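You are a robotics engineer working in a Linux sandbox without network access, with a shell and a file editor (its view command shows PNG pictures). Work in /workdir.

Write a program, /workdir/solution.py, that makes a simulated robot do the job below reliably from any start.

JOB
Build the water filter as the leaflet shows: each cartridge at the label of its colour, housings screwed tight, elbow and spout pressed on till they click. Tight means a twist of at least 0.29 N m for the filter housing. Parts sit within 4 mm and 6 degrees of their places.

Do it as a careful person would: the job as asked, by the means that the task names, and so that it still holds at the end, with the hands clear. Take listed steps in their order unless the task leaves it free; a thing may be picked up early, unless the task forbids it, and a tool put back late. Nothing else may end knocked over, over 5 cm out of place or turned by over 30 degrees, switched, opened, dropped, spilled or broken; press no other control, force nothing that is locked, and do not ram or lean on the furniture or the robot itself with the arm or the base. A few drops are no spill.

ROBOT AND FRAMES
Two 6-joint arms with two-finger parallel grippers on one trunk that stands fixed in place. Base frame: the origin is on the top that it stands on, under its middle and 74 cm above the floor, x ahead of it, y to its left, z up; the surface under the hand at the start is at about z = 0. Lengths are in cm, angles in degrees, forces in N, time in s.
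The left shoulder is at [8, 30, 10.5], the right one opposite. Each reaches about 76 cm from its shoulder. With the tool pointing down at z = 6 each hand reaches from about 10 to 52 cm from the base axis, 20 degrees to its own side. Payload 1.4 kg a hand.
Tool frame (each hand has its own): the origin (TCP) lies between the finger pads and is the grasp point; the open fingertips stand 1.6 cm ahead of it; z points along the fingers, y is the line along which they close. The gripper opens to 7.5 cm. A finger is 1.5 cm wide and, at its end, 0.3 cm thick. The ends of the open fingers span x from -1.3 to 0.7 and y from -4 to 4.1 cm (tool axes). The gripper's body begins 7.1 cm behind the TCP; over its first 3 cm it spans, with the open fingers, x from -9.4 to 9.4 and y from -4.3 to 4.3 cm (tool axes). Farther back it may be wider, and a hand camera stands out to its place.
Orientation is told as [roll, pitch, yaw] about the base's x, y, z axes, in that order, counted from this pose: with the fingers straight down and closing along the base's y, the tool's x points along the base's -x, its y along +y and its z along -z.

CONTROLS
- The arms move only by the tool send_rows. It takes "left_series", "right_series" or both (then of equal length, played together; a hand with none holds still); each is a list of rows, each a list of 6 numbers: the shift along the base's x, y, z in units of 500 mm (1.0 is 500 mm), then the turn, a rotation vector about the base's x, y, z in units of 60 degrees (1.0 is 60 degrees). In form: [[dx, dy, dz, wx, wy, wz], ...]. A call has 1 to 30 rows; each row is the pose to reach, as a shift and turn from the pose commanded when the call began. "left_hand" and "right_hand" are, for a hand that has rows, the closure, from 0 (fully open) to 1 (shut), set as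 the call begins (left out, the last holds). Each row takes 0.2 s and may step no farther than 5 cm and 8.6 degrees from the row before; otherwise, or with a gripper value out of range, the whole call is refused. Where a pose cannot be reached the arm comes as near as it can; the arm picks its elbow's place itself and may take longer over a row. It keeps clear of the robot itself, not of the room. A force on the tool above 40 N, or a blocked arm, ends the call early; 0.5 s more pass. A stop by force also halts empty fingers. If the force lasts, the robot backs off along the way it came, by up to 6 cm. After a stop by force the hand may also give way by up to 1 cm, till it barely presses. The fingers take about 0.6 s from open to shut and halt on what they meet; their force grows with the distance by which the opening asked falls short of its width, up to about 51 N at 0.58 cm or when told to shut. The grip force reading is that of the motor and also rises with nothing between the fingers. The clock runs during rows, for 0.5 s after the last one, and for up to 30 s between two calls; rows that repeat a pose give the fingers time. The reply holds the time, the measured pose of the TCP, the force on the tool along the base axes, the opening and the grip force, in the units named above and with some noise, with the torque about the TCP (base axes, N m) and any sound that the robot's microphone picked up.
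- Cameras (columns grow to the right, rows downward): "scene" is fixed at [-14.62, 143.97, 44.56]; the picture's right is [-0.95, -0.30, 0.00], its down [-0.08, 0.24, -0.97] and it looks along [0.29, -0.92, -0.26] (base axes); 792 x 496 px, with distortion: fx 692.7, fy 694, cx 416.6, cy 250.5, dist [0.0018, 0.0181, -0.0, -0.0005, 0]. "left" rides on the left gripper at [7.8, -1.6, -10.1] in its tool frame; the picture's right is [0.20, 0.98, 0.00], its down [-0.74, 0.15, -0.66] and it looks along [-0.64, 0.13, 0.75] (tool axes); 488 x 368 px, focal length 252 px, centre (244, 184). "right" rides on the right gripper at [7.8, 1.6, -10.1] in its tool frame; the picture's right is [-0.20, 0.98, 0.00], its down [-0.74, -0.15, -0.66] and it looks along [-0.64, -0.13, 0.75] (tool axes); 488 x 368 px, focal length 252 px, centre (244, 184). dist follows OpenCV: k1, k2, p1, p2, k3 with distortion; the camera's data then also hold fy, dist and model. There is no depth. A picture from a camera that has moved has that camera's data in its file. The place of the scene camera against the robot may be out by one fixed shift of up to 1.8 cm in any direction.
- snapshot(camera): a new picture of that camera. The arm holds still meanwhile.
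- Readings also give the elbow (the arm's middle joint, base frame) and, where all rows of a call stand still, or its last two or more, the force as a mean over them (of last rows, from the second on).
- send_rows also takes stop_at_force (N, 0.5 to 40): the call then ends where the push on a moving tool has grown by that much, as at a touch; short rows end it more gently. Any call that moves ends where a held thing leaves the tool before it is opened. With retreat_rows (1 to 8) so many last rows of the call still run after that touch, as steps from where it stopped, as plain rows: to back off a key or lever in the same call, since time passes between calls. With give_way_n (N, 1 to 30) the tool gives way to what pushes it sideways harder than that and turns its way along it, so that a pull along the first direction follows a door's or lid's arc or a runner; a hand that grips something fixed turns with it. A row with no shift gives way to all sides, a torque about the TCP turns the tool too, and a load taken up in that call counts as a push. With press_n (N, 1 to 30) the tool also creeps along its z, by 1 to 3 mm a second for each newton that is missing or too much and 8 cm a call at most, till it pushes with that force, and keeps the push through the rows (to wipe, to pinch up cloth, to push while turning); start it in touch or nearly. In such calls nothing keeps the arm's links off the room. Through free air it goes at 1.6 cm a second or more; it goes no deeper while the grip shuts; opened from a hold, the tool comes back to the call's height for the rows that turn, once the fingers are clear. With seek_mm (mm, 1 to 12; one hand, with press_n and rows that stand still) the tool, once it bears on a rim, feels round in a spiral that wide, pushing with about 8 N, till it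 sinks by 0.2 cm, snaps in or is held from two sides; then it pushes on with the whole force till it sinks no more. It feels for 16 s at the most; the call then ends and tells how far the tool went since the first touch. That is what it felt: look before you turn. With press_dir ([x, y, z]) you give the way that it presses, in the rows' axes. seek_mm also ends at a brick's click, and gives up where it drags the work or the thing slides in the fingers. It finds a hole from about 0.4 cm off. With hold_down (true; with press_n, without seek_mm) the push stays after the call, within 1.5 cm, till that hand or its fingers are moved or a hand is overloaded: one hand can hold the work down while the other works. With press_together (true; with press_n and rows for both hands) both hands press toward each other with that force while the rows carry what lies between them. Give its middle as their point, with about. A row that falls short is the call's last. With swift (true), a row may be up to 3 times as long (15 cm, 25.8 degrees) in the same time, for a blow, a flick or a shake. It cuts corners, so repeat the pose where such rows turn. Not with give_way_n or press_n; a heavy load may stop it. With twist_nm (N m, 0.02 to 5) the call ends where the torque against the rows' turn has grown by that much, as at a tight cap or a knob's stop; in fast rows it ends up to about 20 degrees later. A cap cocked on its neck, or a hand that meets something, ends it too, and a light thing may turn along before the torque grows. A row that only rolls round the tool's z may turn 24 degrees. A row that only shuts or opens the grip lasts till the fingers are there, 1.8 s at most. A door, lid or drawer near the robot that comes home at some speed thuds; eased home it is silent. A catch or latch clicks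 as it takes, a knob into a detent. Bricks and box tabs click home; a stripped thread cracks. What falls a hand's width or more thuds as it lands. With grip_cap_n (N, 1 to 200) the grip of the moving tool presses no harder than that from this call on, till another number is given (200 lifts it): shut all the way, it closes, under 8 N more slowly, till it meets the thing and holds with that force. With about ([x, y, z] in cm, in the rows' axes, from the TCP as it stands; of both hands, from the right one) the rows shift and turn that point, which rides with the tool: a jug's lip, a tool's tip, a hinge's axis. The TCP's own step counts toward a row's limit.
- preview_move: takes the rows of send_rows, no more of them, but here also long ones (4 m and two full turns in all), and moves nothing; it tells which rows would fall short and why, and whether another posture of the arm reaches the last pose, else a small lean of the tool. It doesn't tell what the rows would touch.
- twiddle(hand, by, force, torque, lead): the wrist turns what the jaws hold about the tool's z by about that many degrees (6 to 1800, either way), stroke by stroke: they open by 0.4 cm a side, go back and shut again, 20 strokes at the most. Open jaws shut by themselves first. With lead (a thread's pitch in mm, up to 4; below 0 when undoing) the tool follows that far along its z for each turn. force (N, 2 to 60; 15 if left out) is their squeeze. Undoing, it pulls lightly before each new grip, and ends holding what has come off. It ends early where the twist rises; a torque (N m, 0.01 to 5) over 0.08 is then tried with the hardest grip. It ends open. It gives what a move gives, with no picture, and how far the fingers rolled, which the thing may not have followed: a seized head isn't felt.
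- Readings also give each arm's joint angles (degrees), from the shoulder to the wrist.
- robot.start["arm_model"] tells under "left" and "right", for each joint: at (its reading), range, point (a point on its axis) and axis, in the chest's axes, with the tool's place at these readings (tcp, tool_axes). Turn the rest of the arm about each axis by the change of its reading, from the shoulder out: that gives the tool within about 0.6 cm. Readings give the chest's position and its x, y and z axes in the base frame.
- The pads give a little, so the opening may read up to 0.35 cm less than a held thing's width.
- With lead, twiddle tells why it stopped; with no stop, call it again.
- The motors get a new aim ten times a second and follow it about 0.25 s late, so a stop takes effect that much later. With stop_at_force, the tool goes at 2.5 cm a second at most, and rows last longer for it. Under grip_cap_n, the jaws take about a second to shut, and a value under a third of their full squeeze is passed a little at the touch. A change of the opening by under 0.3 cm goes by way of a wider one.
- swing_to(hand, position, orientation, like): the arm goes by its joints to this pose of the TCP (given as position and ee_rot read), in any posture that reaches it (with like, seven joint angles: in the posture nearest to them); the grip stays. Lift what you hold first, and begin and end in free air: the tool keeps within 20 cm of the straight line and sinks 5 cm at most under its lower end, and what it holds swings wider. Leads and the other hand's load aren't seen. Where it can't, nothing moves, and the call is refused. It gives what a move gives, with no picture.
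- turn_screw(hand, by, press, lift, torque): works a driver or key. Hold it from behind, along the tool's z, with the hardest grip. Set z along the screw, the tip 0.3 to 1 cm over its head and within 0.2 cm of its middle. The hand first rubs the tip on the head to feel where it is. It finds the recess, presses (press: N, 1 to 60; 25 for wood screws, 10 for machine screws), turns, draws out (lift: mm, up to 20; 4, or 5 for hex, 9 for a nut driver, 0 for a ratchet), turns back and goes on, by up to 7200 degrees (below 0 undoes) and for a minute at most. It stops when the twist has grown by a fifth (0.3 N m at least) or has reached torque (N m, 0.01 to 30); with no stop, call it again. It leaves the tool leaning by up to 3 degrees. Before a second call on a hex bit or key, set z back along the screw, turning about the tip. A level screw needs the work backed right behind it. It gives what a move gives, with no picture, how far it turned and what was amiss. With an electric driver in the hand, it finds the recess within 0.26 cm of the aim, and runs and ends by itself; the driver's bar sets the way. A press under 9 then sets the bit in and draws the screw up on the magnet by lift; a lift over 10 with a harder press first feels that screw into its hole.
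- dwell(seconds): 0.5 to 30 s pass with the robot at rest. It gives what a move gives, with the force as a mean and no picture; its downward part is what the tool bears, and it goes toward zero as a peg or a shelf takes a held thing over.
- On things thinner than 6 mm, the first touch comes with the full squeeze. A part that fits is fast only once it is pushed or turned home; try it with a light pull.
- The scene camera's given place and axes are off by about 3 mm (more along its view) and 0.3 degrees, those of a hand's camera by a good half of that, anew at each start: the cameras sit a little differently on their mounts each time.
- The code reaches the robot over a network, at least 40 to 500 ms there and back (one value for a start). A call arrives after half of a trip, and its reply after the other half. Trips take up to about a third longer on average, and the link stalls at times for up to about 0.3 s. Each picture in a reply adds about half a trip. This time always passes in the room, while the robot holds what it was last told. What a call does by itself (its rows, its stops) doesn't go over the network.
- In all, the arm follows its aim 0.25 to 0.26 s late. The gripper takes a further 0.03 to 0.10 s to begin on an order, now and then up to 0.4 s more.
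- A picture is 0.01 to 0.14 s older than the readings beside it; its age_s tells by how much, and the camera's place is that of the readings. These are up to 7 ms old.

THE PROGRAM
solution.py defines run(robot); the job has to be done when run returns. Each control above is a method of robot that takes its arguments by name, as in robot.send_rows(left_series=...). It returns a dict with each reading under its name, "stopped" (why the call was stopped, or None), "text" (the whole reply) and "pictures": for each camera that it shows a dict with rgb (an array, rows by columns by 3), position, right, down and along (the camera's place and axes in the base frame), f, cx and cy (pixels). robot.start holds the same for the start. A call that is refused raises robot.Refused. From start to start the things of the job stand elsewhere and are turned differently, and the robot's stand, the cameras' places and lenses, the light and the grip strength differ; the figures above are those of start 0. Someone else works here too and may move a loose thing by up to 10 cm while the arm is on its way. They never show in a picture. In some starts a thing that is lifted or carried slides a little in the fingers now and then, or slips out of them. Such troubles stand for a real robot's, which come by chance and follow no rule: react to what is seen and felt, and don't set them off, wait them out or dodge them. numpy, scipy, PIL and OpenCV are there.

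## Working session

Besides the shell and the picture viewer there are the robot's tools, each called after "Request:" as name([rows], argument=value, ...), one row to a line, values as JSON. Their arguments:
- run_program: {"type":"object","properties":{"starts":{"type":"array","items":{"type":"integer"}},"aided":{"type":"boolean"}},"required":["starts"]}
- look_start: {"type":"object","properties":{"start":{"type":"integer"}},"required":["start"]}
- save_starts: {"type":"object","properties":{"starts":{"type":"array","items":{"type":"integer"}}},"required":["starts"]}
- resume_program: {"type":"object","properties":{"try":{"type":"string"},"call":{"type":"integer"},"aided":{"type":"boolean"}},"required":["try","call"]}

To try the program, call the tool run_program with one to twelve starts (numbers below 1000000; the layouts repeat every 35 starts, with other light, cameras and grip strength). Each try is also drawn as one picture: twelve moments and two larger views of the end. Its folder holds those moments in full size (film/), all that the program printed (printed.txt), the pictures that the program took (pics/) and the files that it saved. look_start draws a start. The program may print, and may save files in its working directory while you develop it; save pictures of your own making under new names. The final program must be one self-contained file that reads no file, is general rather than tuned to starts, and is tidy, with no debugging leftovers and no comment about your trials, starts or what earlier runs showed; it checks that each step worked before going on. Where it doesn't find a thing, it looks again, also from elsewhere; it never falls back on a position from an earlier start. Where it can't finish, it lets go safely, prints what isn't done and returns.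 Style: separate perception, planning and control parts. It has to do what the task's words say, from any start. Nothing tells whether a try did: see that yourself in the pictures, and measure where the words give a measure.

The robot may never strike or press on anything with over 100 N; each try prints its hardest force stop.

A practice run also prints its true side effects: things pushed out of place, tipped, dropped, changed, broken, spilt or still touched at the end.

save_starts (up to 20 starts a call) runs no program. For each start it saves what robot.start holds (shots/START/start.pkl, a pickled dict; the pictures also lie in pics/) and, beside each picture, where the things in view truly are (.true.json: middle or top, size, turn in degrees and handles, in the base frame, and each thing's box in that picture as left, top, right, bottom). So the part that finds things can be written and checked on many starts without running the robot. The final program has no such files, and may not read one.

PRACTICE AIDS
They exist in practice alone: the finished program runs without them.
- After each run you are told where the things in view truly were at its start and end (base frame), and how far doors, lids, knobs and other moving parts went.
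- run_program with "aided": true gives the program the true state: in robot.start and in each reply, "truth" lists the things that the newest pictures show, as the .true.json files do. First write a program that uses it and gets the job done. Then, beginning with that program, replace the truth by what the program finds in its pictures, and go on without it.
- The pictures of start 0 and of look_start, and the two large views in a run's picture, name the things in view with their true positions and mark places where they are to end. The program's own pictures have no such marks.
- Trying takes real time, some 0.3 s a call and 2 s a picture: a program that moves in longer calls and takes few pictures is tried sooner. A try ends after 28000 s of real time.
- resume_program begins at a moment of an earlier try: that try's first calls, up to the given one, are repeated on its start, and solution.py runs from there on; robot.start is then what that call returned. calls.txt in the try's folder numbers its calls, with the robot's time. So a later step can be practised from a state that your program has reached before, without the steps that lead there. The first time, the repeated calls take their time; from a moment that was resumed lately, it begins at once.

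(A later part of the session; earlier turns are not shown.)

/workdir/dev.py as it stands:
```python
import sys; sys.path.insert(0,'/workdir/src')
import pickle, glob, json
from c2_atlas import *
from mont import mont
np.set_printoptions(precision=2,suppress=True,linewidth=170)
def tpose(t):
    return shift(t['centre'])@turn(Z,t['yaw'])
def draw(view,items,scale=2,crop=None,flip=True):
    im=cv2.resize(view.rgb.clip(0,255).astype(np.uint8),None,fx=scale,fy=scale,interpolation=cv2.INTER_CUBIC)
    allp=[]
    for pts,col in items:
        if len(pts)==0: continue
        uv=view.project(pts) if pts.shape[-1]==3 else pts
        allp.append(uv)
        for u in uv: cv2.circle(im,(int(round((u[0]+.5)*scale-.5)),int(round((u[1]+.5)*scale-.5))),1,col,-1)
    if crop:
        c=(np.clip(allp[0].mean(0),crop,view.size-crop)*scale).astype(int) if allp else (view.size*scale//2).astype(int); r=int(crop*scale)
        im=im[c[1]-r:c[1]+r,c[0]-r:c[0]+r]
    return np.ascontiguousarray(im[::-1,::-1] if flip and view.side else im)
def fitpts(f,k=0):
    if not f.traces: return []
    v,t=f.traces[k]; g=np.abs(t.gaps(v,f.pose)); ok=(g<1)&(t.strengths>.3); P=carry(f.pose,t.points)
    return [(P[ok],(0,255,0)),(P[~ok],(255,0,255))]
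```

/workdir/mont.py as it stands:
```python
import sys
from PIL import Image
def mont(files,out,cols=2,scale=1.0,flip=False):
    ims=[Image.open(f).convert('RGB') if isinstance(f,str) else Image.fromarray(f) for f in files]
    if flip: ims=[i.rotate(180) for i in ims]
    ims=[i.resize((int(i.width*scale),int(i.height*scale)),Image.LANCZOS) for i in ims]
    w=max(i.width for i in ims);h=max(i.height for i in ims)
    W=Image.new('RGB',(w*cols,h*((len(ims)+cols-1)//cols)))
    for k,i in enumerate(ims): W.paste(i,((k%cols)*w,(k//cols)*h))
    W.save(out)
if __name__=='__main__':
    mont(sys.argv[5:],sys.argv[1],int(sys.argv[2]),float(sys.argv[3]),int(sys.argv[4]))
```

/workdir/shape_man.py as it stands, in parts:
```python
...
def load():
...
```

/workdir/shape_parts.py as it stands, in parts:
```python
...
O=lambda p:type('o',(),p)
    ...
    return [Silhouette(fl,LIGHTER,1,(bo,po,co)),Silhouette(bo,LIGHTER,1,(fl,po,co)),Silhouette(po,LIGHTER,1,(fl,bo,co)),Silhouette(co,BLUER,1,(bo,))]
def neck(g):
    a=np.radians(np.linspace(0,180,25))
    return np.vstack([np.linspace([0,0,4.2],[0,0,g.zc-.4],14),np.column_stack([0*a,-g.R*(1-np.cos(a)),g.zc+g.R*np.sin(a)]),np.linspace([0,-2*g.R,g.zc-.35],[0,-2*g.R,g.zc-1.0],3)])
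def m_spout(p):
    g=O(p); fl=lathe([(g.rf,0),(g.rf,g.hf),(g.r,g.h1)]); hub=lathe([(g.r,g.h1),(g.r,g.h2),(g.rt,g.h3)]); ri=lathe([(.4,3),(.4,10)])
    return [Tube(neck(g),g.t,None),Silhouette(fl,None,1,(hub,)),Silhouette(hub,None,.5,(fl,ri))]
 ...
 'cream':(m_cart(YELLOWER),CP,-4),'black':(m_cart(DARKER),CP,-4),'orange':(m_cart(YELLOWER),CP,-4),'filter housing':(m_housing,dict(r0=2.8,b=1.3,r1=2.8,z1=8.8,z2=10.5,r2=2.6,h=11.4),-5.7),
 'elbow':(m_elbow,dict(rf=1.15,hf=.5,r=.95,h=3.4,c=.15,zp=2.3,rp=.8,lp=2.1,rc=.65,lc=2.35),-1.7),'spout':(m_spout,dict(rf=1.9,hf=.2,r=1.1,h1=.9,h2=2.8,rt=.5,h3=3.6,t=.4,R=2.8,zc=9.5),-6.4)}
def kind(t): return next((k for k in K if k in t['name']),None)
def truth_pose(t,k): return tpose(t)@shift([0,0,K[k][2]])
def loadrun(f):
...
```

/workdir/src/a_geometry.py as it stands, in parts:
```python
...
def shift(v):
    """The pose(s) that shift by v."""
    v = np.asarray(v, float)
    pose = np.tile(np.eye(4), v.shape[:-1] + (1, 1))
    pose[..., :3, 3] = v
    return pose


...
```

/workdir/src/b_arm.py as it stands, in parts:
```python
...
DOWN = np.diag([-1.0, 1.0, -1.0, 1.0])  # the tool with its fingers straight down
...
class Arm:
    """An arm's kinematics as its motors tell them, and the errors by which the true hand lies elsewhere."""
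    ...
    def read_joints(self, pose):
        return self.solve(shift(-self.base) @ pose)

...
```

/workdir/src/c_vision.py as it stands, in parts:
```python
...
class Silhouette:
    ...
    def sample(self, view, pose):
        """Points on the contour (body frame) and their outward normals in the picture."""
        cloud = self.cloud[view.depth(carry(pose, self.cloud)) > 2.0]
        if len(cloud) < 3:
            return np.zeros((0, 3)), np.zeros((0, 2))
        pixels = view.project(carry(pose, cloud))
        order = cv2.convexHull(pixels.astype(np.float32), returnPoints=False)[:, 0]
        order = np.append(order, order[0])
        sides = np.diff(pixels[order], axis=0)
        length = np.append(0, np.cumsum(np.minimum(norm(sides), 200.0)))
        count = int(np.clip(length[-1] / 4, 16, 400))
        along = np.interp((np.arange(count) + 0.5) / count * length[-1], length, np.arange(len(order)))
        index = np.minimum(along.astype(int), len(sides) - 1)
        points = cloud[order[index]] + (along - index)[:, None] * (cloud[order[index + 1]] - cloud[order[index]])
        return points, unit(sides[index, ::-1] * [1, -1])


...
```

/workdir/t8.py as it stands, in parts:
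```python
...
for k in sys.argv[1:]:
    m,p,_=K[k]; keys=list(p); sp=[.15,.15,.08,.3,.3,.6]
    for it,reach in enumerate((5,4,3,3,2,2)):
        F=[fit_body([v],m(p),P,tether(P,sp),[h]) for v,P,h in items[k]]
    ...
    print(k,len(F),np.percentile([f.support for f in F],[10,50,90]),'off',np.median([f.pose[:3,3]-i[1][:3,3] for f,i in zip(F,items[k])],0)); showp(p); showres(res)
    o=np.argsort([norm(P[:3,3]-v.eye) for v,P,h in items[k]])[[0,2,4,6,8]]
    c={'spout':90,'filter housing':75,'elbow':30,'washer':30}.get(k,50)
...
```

View /workdir/v/a.png

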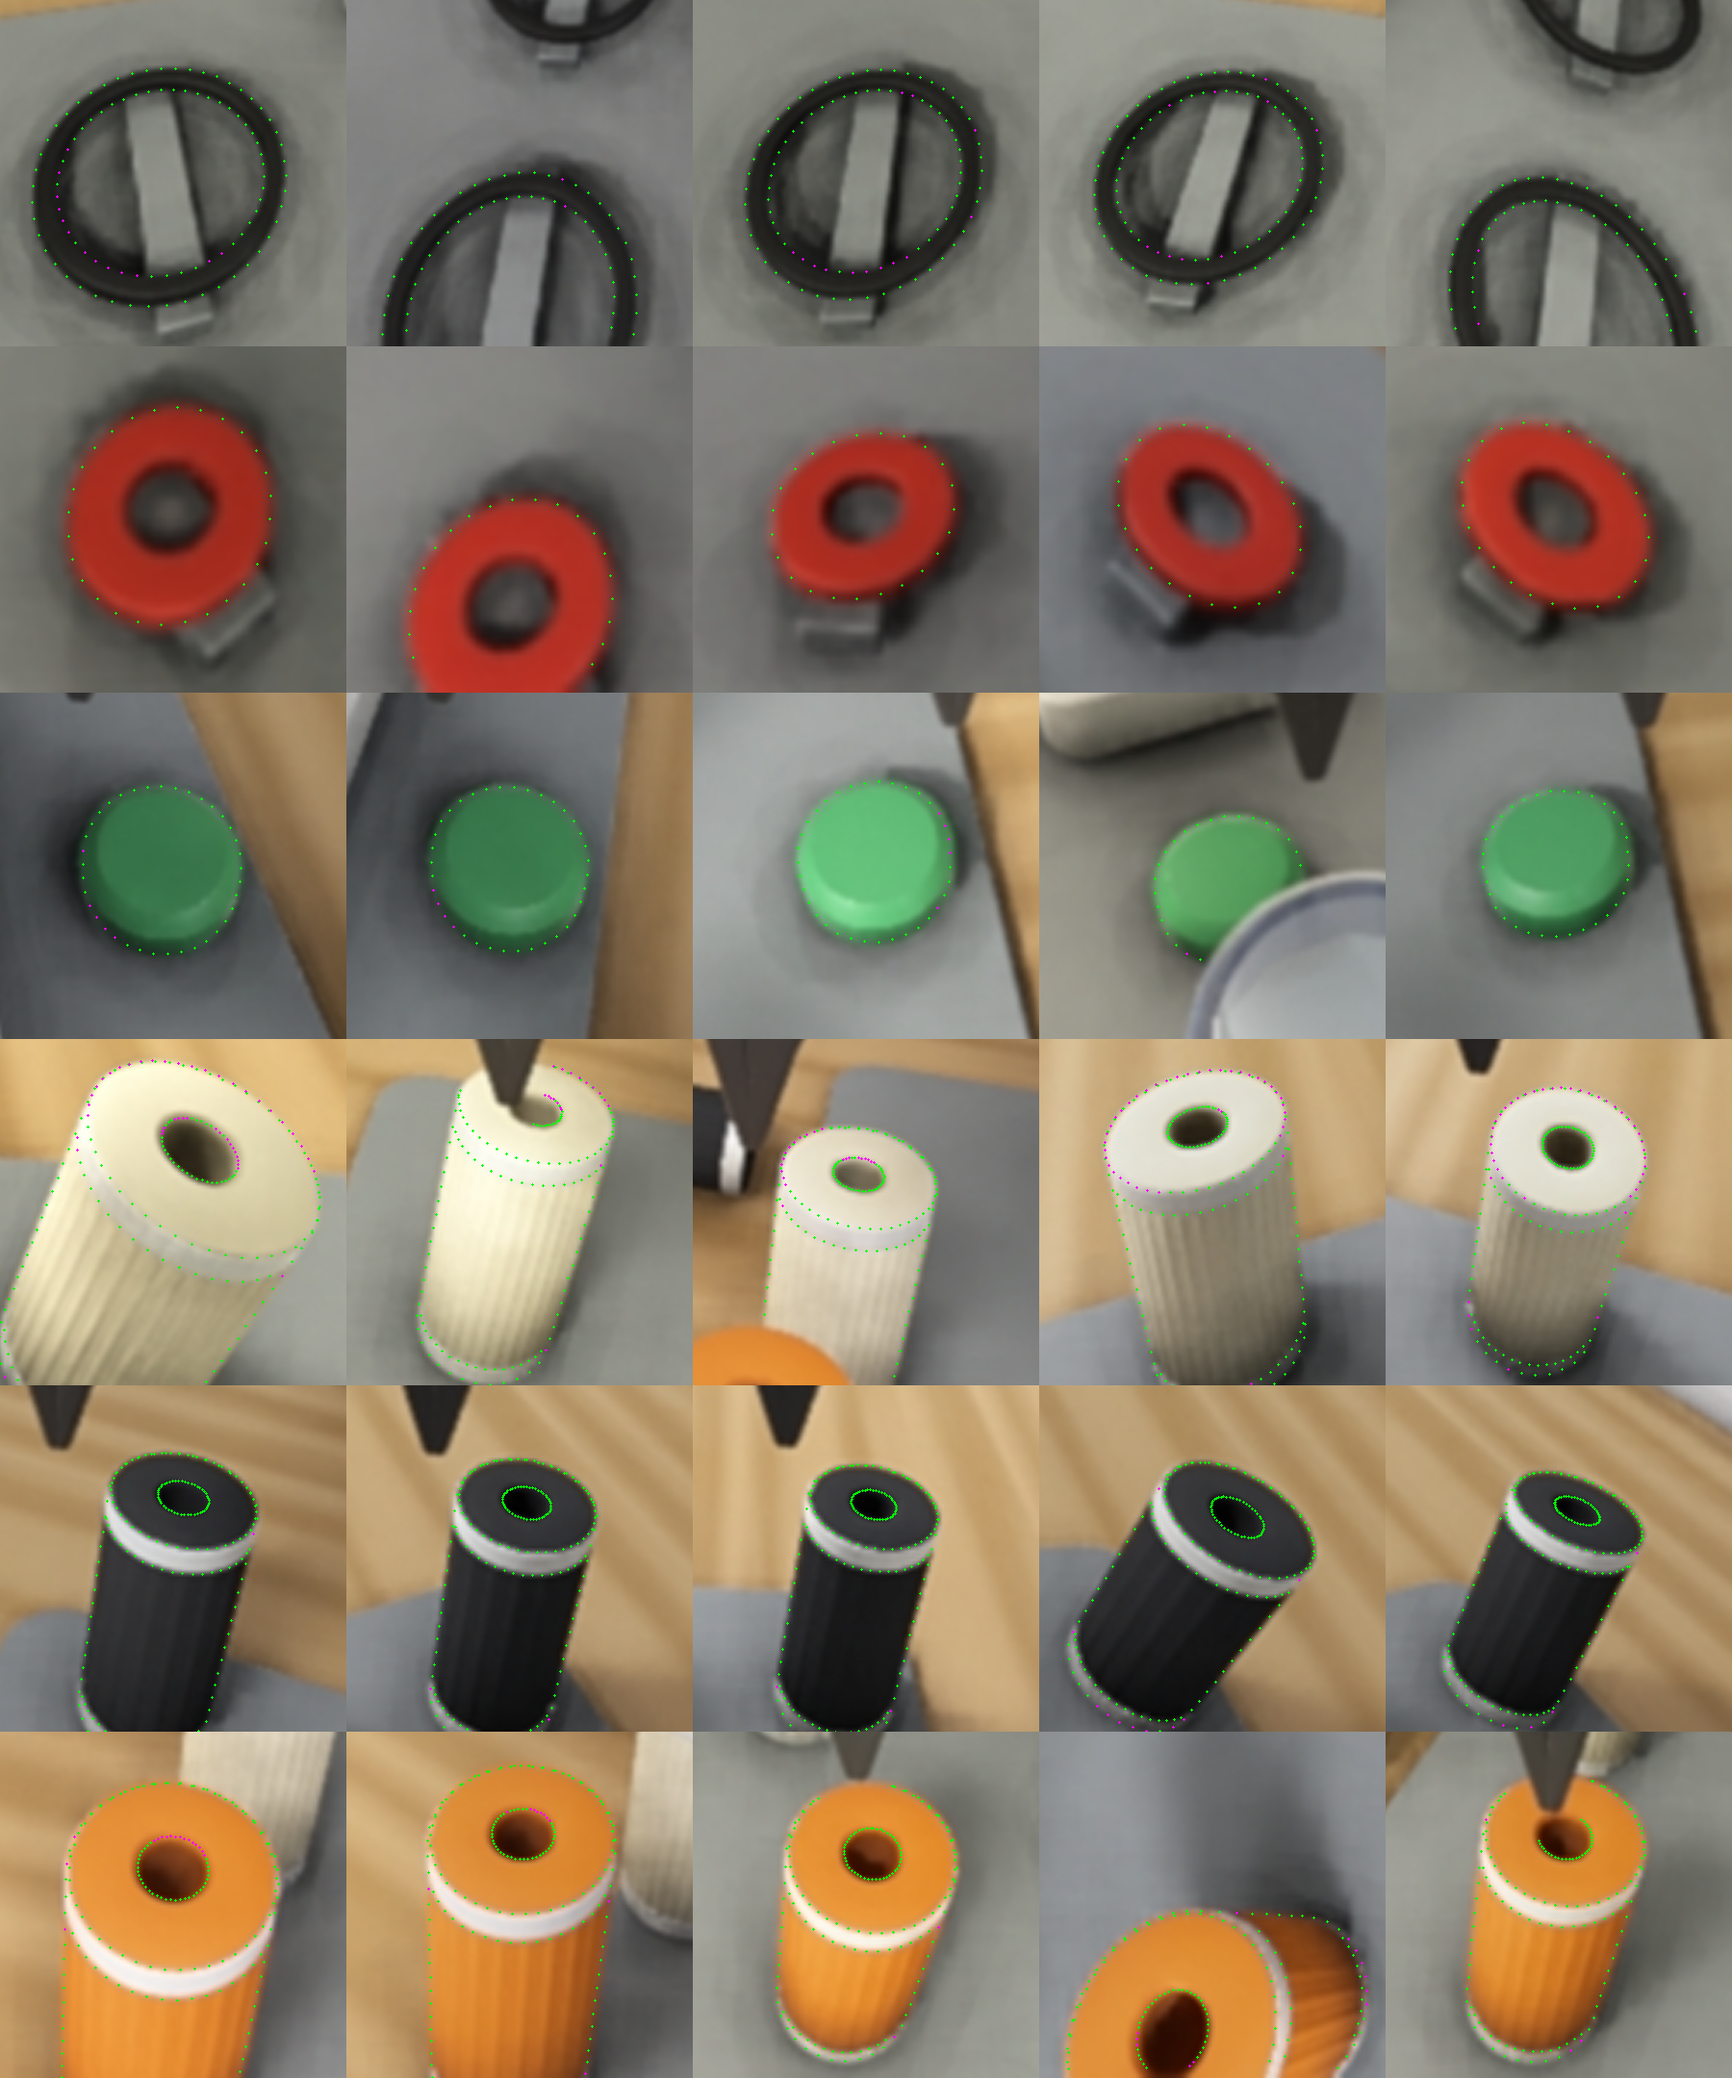

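```bash
cd /workdir && time python t8.py 'filter housing' elbow spout
```

```text
filter housing 35 [0.74 0.82 0.87] off [ 0.05 -0.1   0.05]
{'r0': 2.792, 'b': 1.346, 'r1': 2.85, 'z1': 8.887, 'z2': 10.726, 'r2': 2.594, 'h': 11.284}
-0.14/0.52 0.26/0.38 0.02/0.31 0.06/0.54 -0.13/0.58
elbow 18 [0.65 0.9  0.96] off [0.41 0.06 0.08]
{'rf': 1.149, 'hf': 0.551, 'r': 0.956, 'h': 3.391, 'c': 0.403, 'zp': 2.38, 'rp': 0.762, 'lp': 2.031, 'rc': 0.601, 'lc': 2.293}
0.10/0.80 -0.13/0.22 -0.08/0.09 0.06/0.28
spout 20 [0.19 0.34 0.53] off [ 0.05 -0.03  0.01]
{'rf': 1.693, 'hf': 0.169, 'r': 1.076, 'h1': 0.9, 'h2': 2.482, 'rt': 0.51, 'h3': 3.607, 't': 0.393, 'R': 2.707, 'zc': 9.564}
-0.02/1.06 0.44/1.40 0.34/1.31
real	0m7.065s
user	0m6.913s
sys	0m0.319s
```

View /workdir/v/a.png

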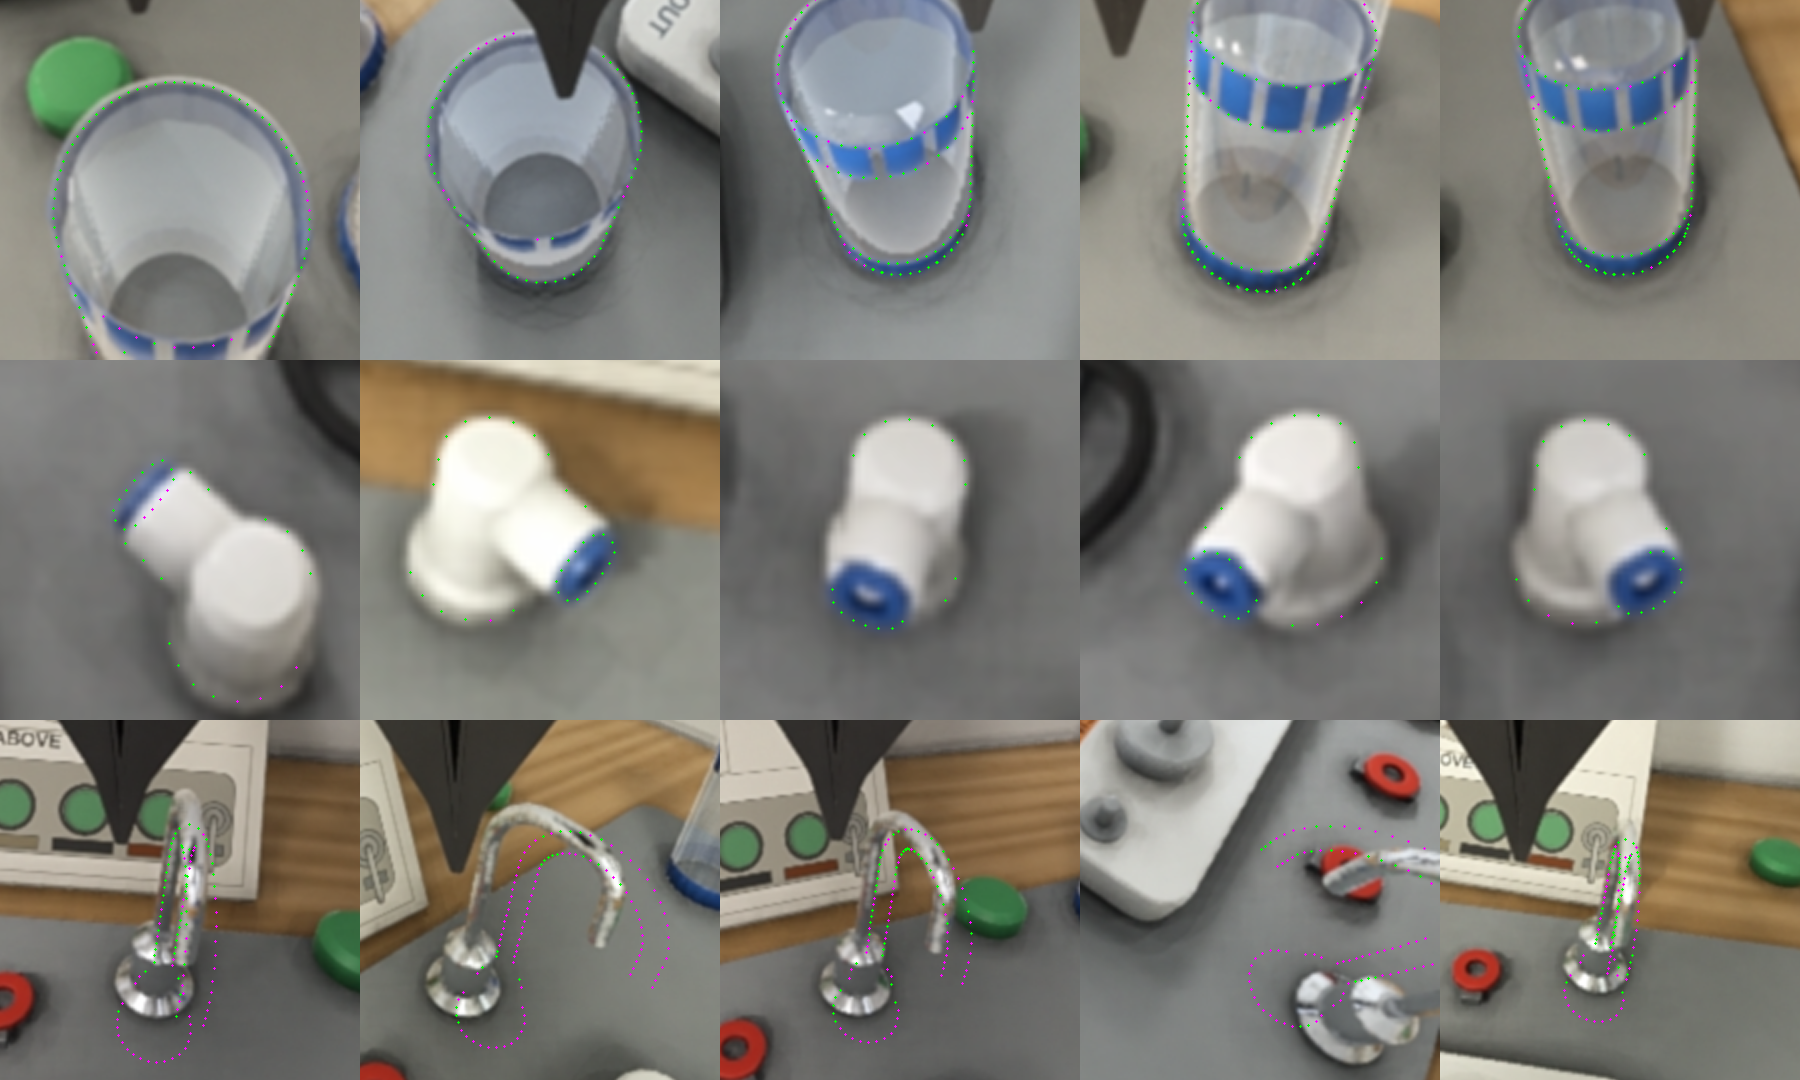

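```bash
cd /workdir && sed -i "s/def truth_pose(t,k): return tpose(t)@shift(\[0,0,K\[k\]\[2\]\])/def truth_pose(t,k): return tpose(t)@shift([.59*(k=='elbow'),2.05*(k=='spout'),K[k][2]])/" shape_parts.py && sed -i "s/np.linspace(\[0,-2\*g.R,g.zc-.35\],\[0,-2\*g.R,g.zc-1.0\],3)/np.linspace([0,-2*g.R,g.zc-.35],[0,-2*g.R,g.zc-1.4],4)/" shape_parts.py && sed -i 's/length\[-1\] \/ 4, 16, 400/length[-1] \/ 4, 32, 400/' src/c_vision.py && sed -i "s/o=np.argsort(\[norm(P\[:3,3\]-v.eye) for v,P,h in items\[k\]\])\[\[0,2,4,6,8\]\]/o=np.argsort([norm(P[:3,3]-v.eye) for v,P,h in items[k]])[:10]/" t8.py && time python t8.py elbow spout
```

```text
elbow 18 [0.9  0.95 0.98] off [0.21 0.08 0.05]
{'rf': 1.244, 'hf': 0.177, 'r': 0.968, 'h': 3.062, 'c': 0.38, 'zp': 2.046, 'rp': 0.776, 'lp': 2.059, 'rc': 0.615, 'lc': 2.323}
0.11/0.39 -0.03/0.19 -0.06/0.12 -0.04/0.23
spout 17 [0.7  0.76 0.9 ] off [ 0.15 -0.05  0.08]
{'rf': 1.922, 'hf': 0.052, 'r': 1.259, 'h1': 0.9, 'h2': 2.619, 'rt': 0.626, 'h3': 3.688, 't': 0.388, 'R': 2.785, 'zc': 9.305}
-0.03/0.70 0.07/0.25 -0.11/0.78
real	0m4.351s
user	0m4.200s
sys	0m0.320s
```

View /workdir/v/a.png

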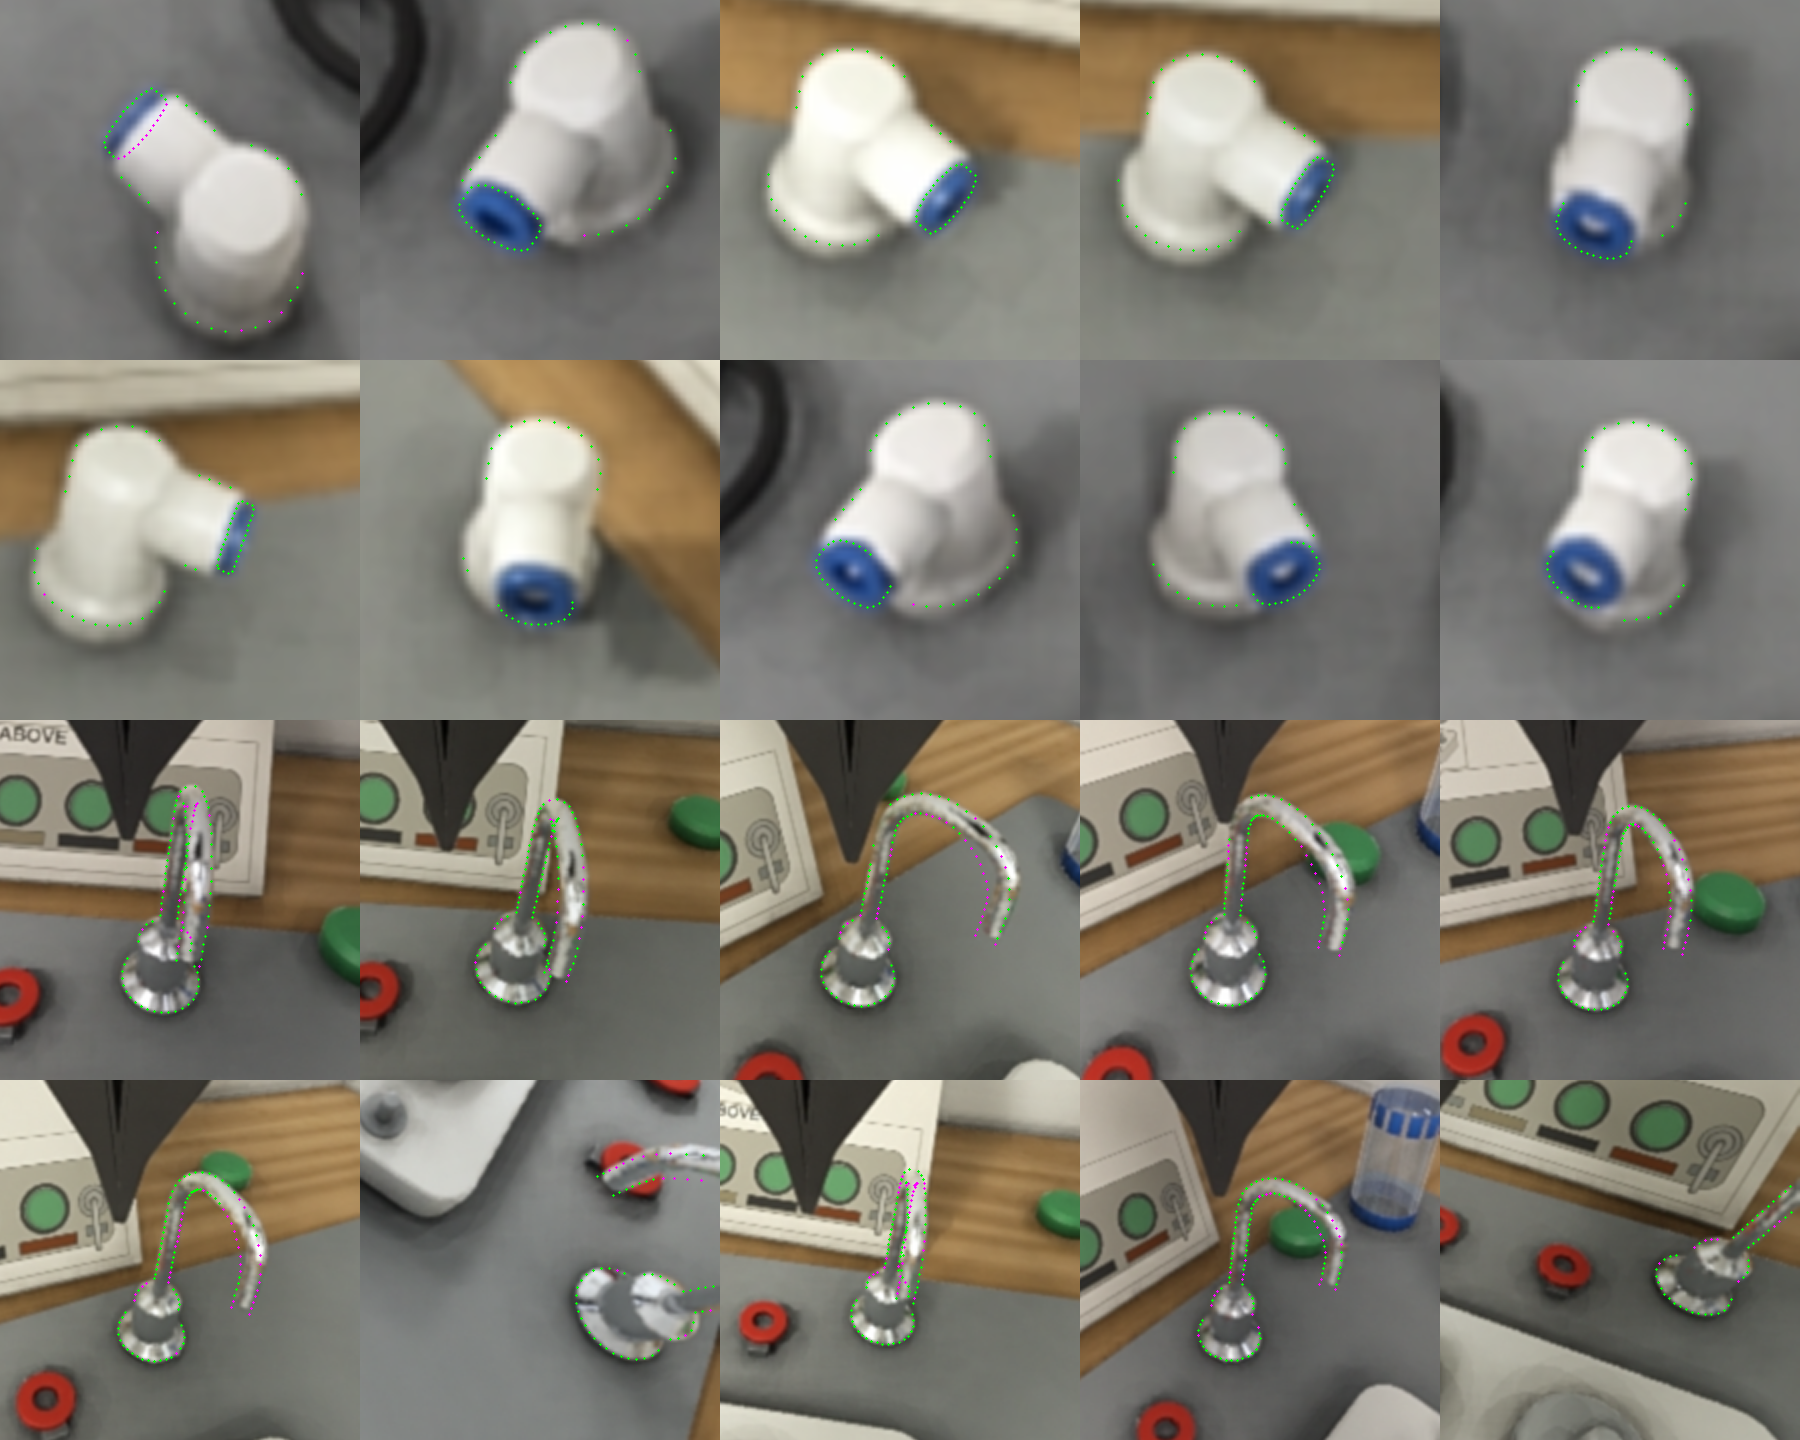

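```bash
cd /workdir && python - <<'E'
s=open('shape_parts.py').read()
a=s.index('def neck(g):'); b=s.index('def m_spout')
s=s[:a]+'''def knots(g):
    a=np.radians(np.linspace(0,180,9)); r=np.array([2.8]+[getattr(g,f'k{i}') for i in range(1,9)])
    return np.vstack([[0,0,4.2],np.column_stack([0*a,-2.8+r*np.cos(a),9.4+r*np.sin(a)]),[0,-g.e,7.9]])
def neck(g):
    k=knots(g); return np.vstack([np.linspace(p,q,n,endpoint=False) for p,q,n in zip(k,k[1:],[12]+[3]*8+[4])])
'''+s[b:]
s=s.replace("dict(rf=1.9,hf=.2,r=1.1,h1=.9,h2=2.8,rt=.5,h3=3.6,t=.4,R=2.8,zc=9.5)","dict(rf=1.9,hf=.1,r=1.25,h1=.9,h2=2.6,rt=.6,h3=3.6,t=.39,e=5.6,**{f'k{i}':2.85 for i in range(1,9)})")
open('shape_parts.py','w').write(s)
s=open('t8.py').read()
s=s.replace("(5,4,3,3,2,2)","(5,5,4,4,3,3,3,2,2,2)").replace("sp=[.15,.15,.08,.3,.3,.6]","sp=[.15,.15,.03,.3,.3,.6]")+"\nif k=='spout': print(knots(O(p)))\n"
open('t8.py','w').write(s)
E
python t8.py spout
```

```text
spout 17 [0.75 0.8  0.9 ] off [ 0.21 -0.07  0.01]
{'rf': 1.925, 'hf': 0.047, 'r': 1.256, 'h1': 0.9, 'h2': 2.858, 'rt': 0.621, 'h3': 3.608, 't': 0.393, 'e': 5.535, 'k1': 2.731, 'k2': 2.715, 'k3': 2.683, 'k4': 2.679, 'k5': 2.924, 'k6': 3.349, 'k7': 3.053, 'k8': 2.825}
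-0.08/0.62 0.08/0.26 -0.04/0.59
[[ 0.    0.    4.2 ]
 [ 0.    0.    9.4 ]
 [ 0.   -0.28 10.44]
 [ 0.   -0.88 11.32]
 [ 0.   -1.77 11.88]
 [ 0.   -2.8  12.08]
 [ 0.   -3.92 12.1 ]
 [ 0.   -5.17 11.77]
 [ 0.   -5.62 10.57]
 [ 0.   -5.62  9.4 ]
 [ 0.   -5.54  7.9 ]]
```

View /workdir/v/a.png

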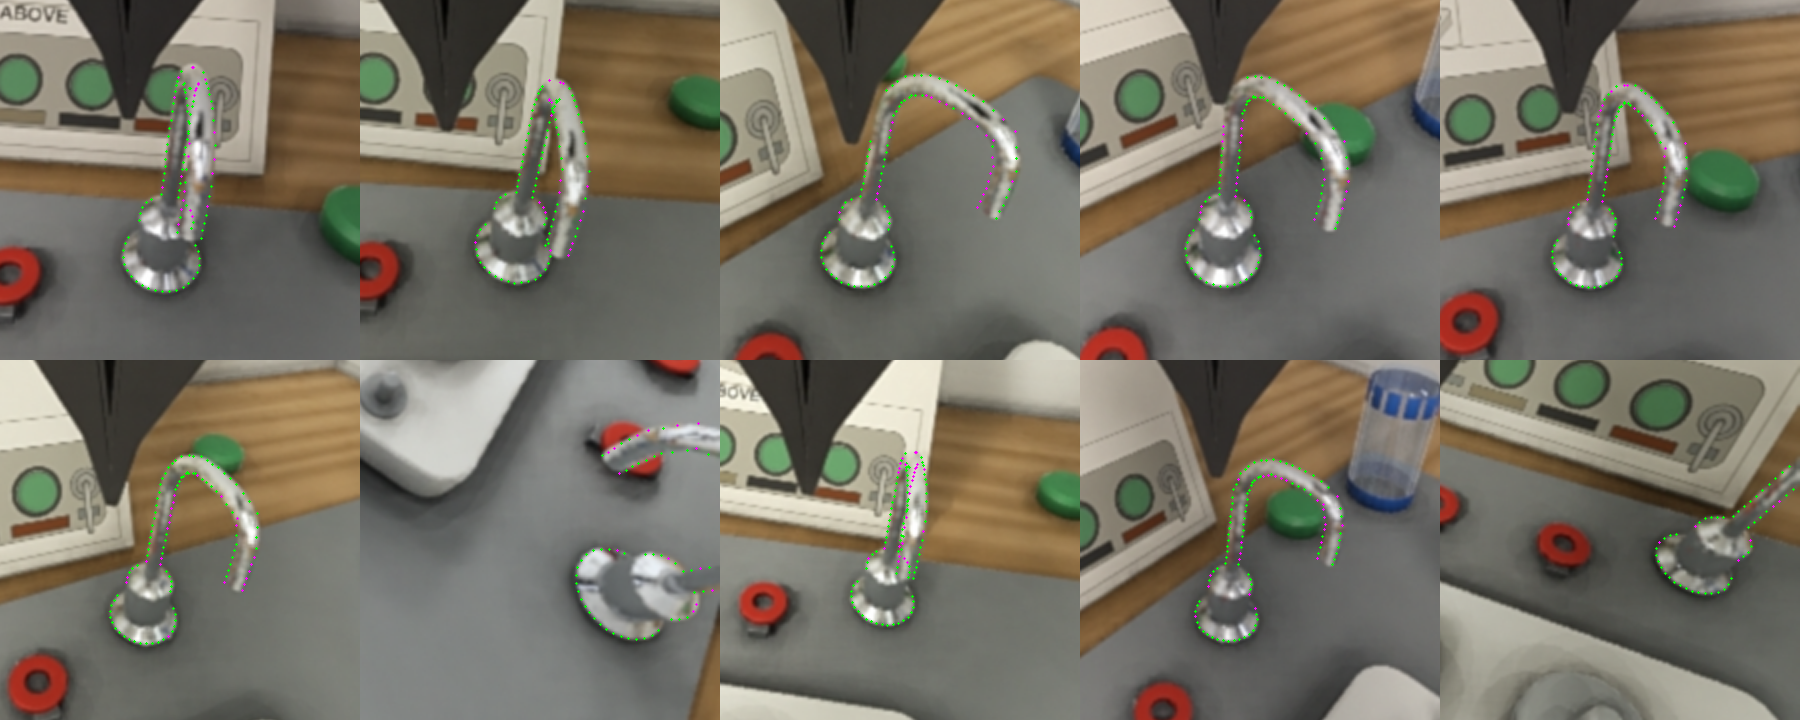

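```bash
cd /workdir
python - <<'E'
from dev import *
a=Arm('left',[6,30,10.5])
for f in sorted(glob.glob('runs/005_*/fr.pkl')):
    print(f); prev=None
    for tag,qs,r in pickle.load(open(f,'rb')):
        P=shift(r['left_position']); P[:3,:3]=Rotation.from_euler('xyz',r['left_ee_rot'],degrees=True).as_matrix(); q=a.read_joints(P@DOWN)
        if tag in('ramp',) and prev is not None: print(tag,np.sign(qs[-1]-prev).astype(int)[0],qs[-1]-q,np.array(r['left_ft_force']))
        prev=qs[-1]
E
```

```text
runs/005_start23/fr.pkl
ramp 1 [-0.36  0.37 -0.29  0.27  0.08 -0.1 ] [-4.5  1.6 -2.8]
ramp 1 [-0.19  0.55 -0.65  0.6   0.34 -0.03] [-3.4  1.4 -3.2]
ramp 1 [-0.04  0.1  -0.17  0.15  0.37  0.2 ] [-2.2  0.6 -1.8]
ramp 1 [-0.18  0.33 -0.37  0.38  0.68  0.06] [-2.6  0.1 -2.2]
ramp 1 [ 0.08  0.27 -0.3   0.26  0.15  0.3 ] [-6.1 -0.3 -2.5]
ramp 1 [-0.03  0.43 -0.5   0.26  0.38  0.29] [-3.5 -0.3 -2.2]
ramp 1 [ 0.21  0.32 -0.46  0.27  0.23  0.02] [-5.3  1.5 -3.9]
ramp 1 [-0.04  0.51 -0.64  0.4   0.59  0.07] [-2.3 -1.7 -2.3]
ramp -1 [-0.11  0.27 -0.4   0.18  0.23 -0.1 ] [-3.8  1.5 -2.4]
ramp -1 [-0.21  0.08 -0.22  0.    0.09 -0.3 ] [-1.1  0.6  0. ]
ramp -1 [-0.42 -0.17  0.07 -0.11 -0.01 -0.6 ] [1.4 0.6 2. ]
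ramp -1 [-0.16 -0.39  0.24 -0.22 -0.32 -0.34] [ 1.2 -0.2  1.8]
ramp -1 [-0.24 -0.38  0.04 -0.06 -0.24 -0.42] [ 3.6 -0.2  1.7]
ramp -1 [ 0.05 -0.62  0.26 -0.2  -0.56 -0.13] [ 2.5 -1.1  1.3]
ramp -1 [ 0.08 -0.53  0.02  0.06 -0.57 -0.18] [ 2.8 -0.7  0.8]
ramp -1 [-0.06 -0.59  0.23 -0.08 -0.58 -0.32] [ 3.4 -0.1  1.1]
ramp -1 [-0.25 -0.57  0.22 -0.17 -0.1  -0.5 ] [ 2.9 -0.3  1.7]
ramp -1 [-0.22 -0.45  0.11 -0.08 -0.11 -0.56] [ 3.7 -0.9  2.5]
ramp -1 [-0.15 -0.58  0.24 -0.05 -0.19 -0.39] [ 5.8 -1.   2.4]
ramp -1 [-0.23 -0.3  -0.05 -0.04 -0.22 -0.47] [ 5.  -1.5  2.5]
ramp 1 [ 0.04 -0.17 -0.34  0.1  -0.14 -0.11] [-0.6  0.6 -1.5]
ramp 1 [ 0.04  0.07 -0.42  0.09  0.14 -0.1 ] [-3.5  1.4 -3.7]
ramp 1 [ 0.2   0.32 -0.68  0.38  0.19  0.15] [0.4 0.1 1.1]
ramp 1 [ 0.16  0.16 -0.29  0.02  0.42  0.11] [-2.3 -0.2 -1.9]
ramp 1 [ 0.26  0.32 -0.48  0.26  0.28  0.21] [-1.9 -0.7 -1.9]
ramp 1 [ 0.35  0.45 -0.63  0.38  0.23  0.29] [-5.3  1.1 -4.8]
ramp 1 [ 0.16  0.69 -0.85  0.63  0.46  0.11] [-2.5  0.9 -2.4]
ramp 1 [ 0.18  0.21 -0.29  0.14  0.52  0.11] [-2.   0.4 -1.8]
runs/005_start34/fr.pkl
ramp 1 [ 0.09  0.36 -0.58  0.41  0.26  0.44] [-2.4  0.7 -2.3]
ramp 1 [ 0.19  0.34 -0.49  0.4   0.5   0.54] [-2.9  0.6 -2.4]
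ramp 1 [ 0.24  0.41 -0.56  0.48  0.06  0.48] [-0.4  0.2 -0.1]
ramp 1 [ 0.29  0.22 -0.3   0.22 -0.06  0.62] [-3.5  1.  -2.3]
ramp 1 [ 0.25  0.47 -0.55  0.48  0.24  0.58] [-1.9  0.3 -0.4]
ramp 1 [ 0.24  0.37 -0.49  0.13  0.2   0.55] [-4.7  0.2 -3.9]
ramp 1 [ 0.08  0.61 -0.72  0.38  0.41  0.39] [-1.9  0.2 -0.3]
ramp 1 [ 0.2   0.33 -0.42  0.2   0.29  0.5 ] [-3.6  0.5 -1.2]
ramp -1 [-0.06  0.13 -0.2   0.01  0.2  -0.06] [-0.9  0.3 -1. ]
ramp -1 [-0.07 -0.3   0.3  -0.41 -0.07 -0.27] [-3.2  0.8 -2.7]
ramp -1 [-0.27 -0.43  0.48 -0.43 -0.17 -0.46] [ 0.1  0.6 -0.7]
ramp -1 [-0.27 -0.78  0.71 -0.47 -0.42 -0.56] [1.6 0.2 1.1]
ramp -1 [-0.19 -0.68  0.43 -0.32 -0.36 -0.57] [ 2.  -1.1  1.6]
ramp -1 [-0.21 -0.73  0.51 -0.46 -0.32 -0.49] [2.1 0.6 0.6]
ramp -1 [-0.21 -1.04  0.78 -0.63 -0.3  -0.48] [ 3.2 -0.4  1.6]
ramp -1 [-0.29 -0.65  0.42 -0.38 -0.18 -0.45] [-1.2 -0.4 -0.8]
ramp -1 [-0.32 -0.61  0.39 -0.39 -0.2  -0.58] [3.  0.6 1.3]
ramp -1 [-0.24 -0.76  0.45 -0.39 -0.18 -0.49] [ 3.7 -1.4  2.3]
ramp -1 [-0.23 -1.01  0.72 -0.67 -0.47 -0.48] [ 3.2 -0.4  2. ]
ramp -1 [-0.15 -0.55  0.21 -0.21 -0.47 -0.4 ] [ 5.1 -2.   2.6]
ramp 1 [ 0.   -0.25 -0.12  0.07 -0.24 -0.04] [ 0.5 -0.8 -0.6]
ramp 1 [ 0.13 -0.   -0.34  0.1   0.    0.08] [-1.2  1.1 -1. ]
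ramp 1 [ 0.08  0.27 -0.53  0.32  0.01  0.04] [-5.   0.8 -3.2]
ramp 1 [ 0.22  0.25 -0.43  0.33  0.05  0.17] [-3.5  0.  -1.3]
ramp 1 [ 0.24  0.54 -0.74  0.5   0.22  0.19] [-4.3  0.5 -2.2]
ramp 1 [ 0.1   0.43 -0.65  0.6   0.39  0.16] [-5.8  0.5 -3.7]
ramp 1 [ 0.15  0.13 -0.3   0.35  0.39  0.19] [-2.2 -0.2 -2.1]
ramp 1 [ 0.1  -0.05 -0.    0.05  0.3   0.13] [-3.4  0.7 -2.7]
runs/005_start35/fr.pkl
ramp 1 [ 0.06  0.63 -0.05 -0.07  0.26  0.21] [ 0.  -0.2 -0.1]
ramp 1 [ 0.12  0.41 -0.28  0.07  0.22  0.36] [-3.4  1.1 -2.3]
ramp 1 [ 0.17  0.45 -0.23  0.05  0.37  0.41] [-1.3 -0.3 -1.9]
ramp 1 [ 0.21  0.17 -0.12 -0.08  0.35  0.43] [-3.3 -0.6 -1.7]
ramp 1 [ 0.25  0.38 -0.31  0.11  0.32  0.47] [-1.8 -0.4 -1.4]
ramp 1 [ 0.04  0.54 -0.42  0.24  0.52  0.27] [-3.2  0.6 -1.9]
ramp 1 [ 0.05  0.29 -0.37  0.14  0.48  0.35] [ 0.1  0.1 -0.3]
ramp 1 [ 0.15  0.47 -0.46  0.18  0.41  0.46] [-4.7  1.5 -4. ]
ramp -1 [-0.13  0.17 -0.1  -0.15  0.28  0.08] [ 1.6 -0.2  1.5]
ramp -1 [-0.19 -0.06  0.04 -0.03  0.06  0.02] [ 3.1 -0.8  1.3]
ramp -1 [-0.26 -0.26  0.24 -0.27 -0.2  -0.15] [ 1.7 -0.4  1.3]
ramp -1 [-0.23 -0.48  0.2  -0.31 -0.28 -0.23] [5.3 0.  2.3]
ramp -1 [-0.09 -0.51  0.24 -0.32 -0.33 -0.08] [ 2.4 -0.3  1.3]
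ramp -1 [-0.32 -0.54  0.21 -0.27 -0.23 -0.3 ] [ 3.5 -0.5  1.9]
ramp -1 [-0.24 -0.74  0.46 -0.44 -0.2  -0.22] [ 2.8 -0.4  1.7]
ramp -1 [-0.19 -0.89  0.7  -0.64 -0.17 -0.16] [2.4 0.7 2.5]
ramp -1 [-0.15 -0.54  0.13 -0.17 -0.38 -0.11] [3.3 0.6 0.9]
ramp -1 [-0.1  -0.75  0.38 -0.32 -0.33 -0.16] [1.9 0.5 1.6]
ramp -1 [-0.27 -0.82  0.55 -0.41 -0.35 -0.32] [ 3.4 -0.5  1.4]
ramp -1 [-0.15 -0.61  0.19 -0.26 -0.32 -0.2 ] [ 2.2 -0.3  1.6]
ramp 1 [-0.13 -0.45  0.07 -0.04 -0.07  0.02] [ 1.8 -0.2  1.5]
ramp 1 [ 0.02 -0.17 -0.22 -0.08  0.13  0.26] [-1.6 -0.1 -2.2]
ramp 1 [ 0.18  0.09 -0.44  0.18  0.11  0.42] [-1.3  0.3 -2.4]
ramp 1 [ 0.19  0.33 -0.41  0.2   0.1   0.43] [-4.   1.2 -3.7]
ramp 1 [ 0.22  0.53 -0.47  0.25  0.18  0.47] [-2.6  1.  -1.6]
ramp 1 [ 0.05  0.72 -0.63  0.39  0.38  0.3 ] [-1.5  0.7 -0.5]
ramp 1 [ 0.07  0.28 -0.34  0.13  0.35  0.31] [-1.6  0.6 -1.5]
ramp 1 [-0.06  0.56 -0.59  0.37  0.64  0.27] [-2.5  0.4 -1.8]
```

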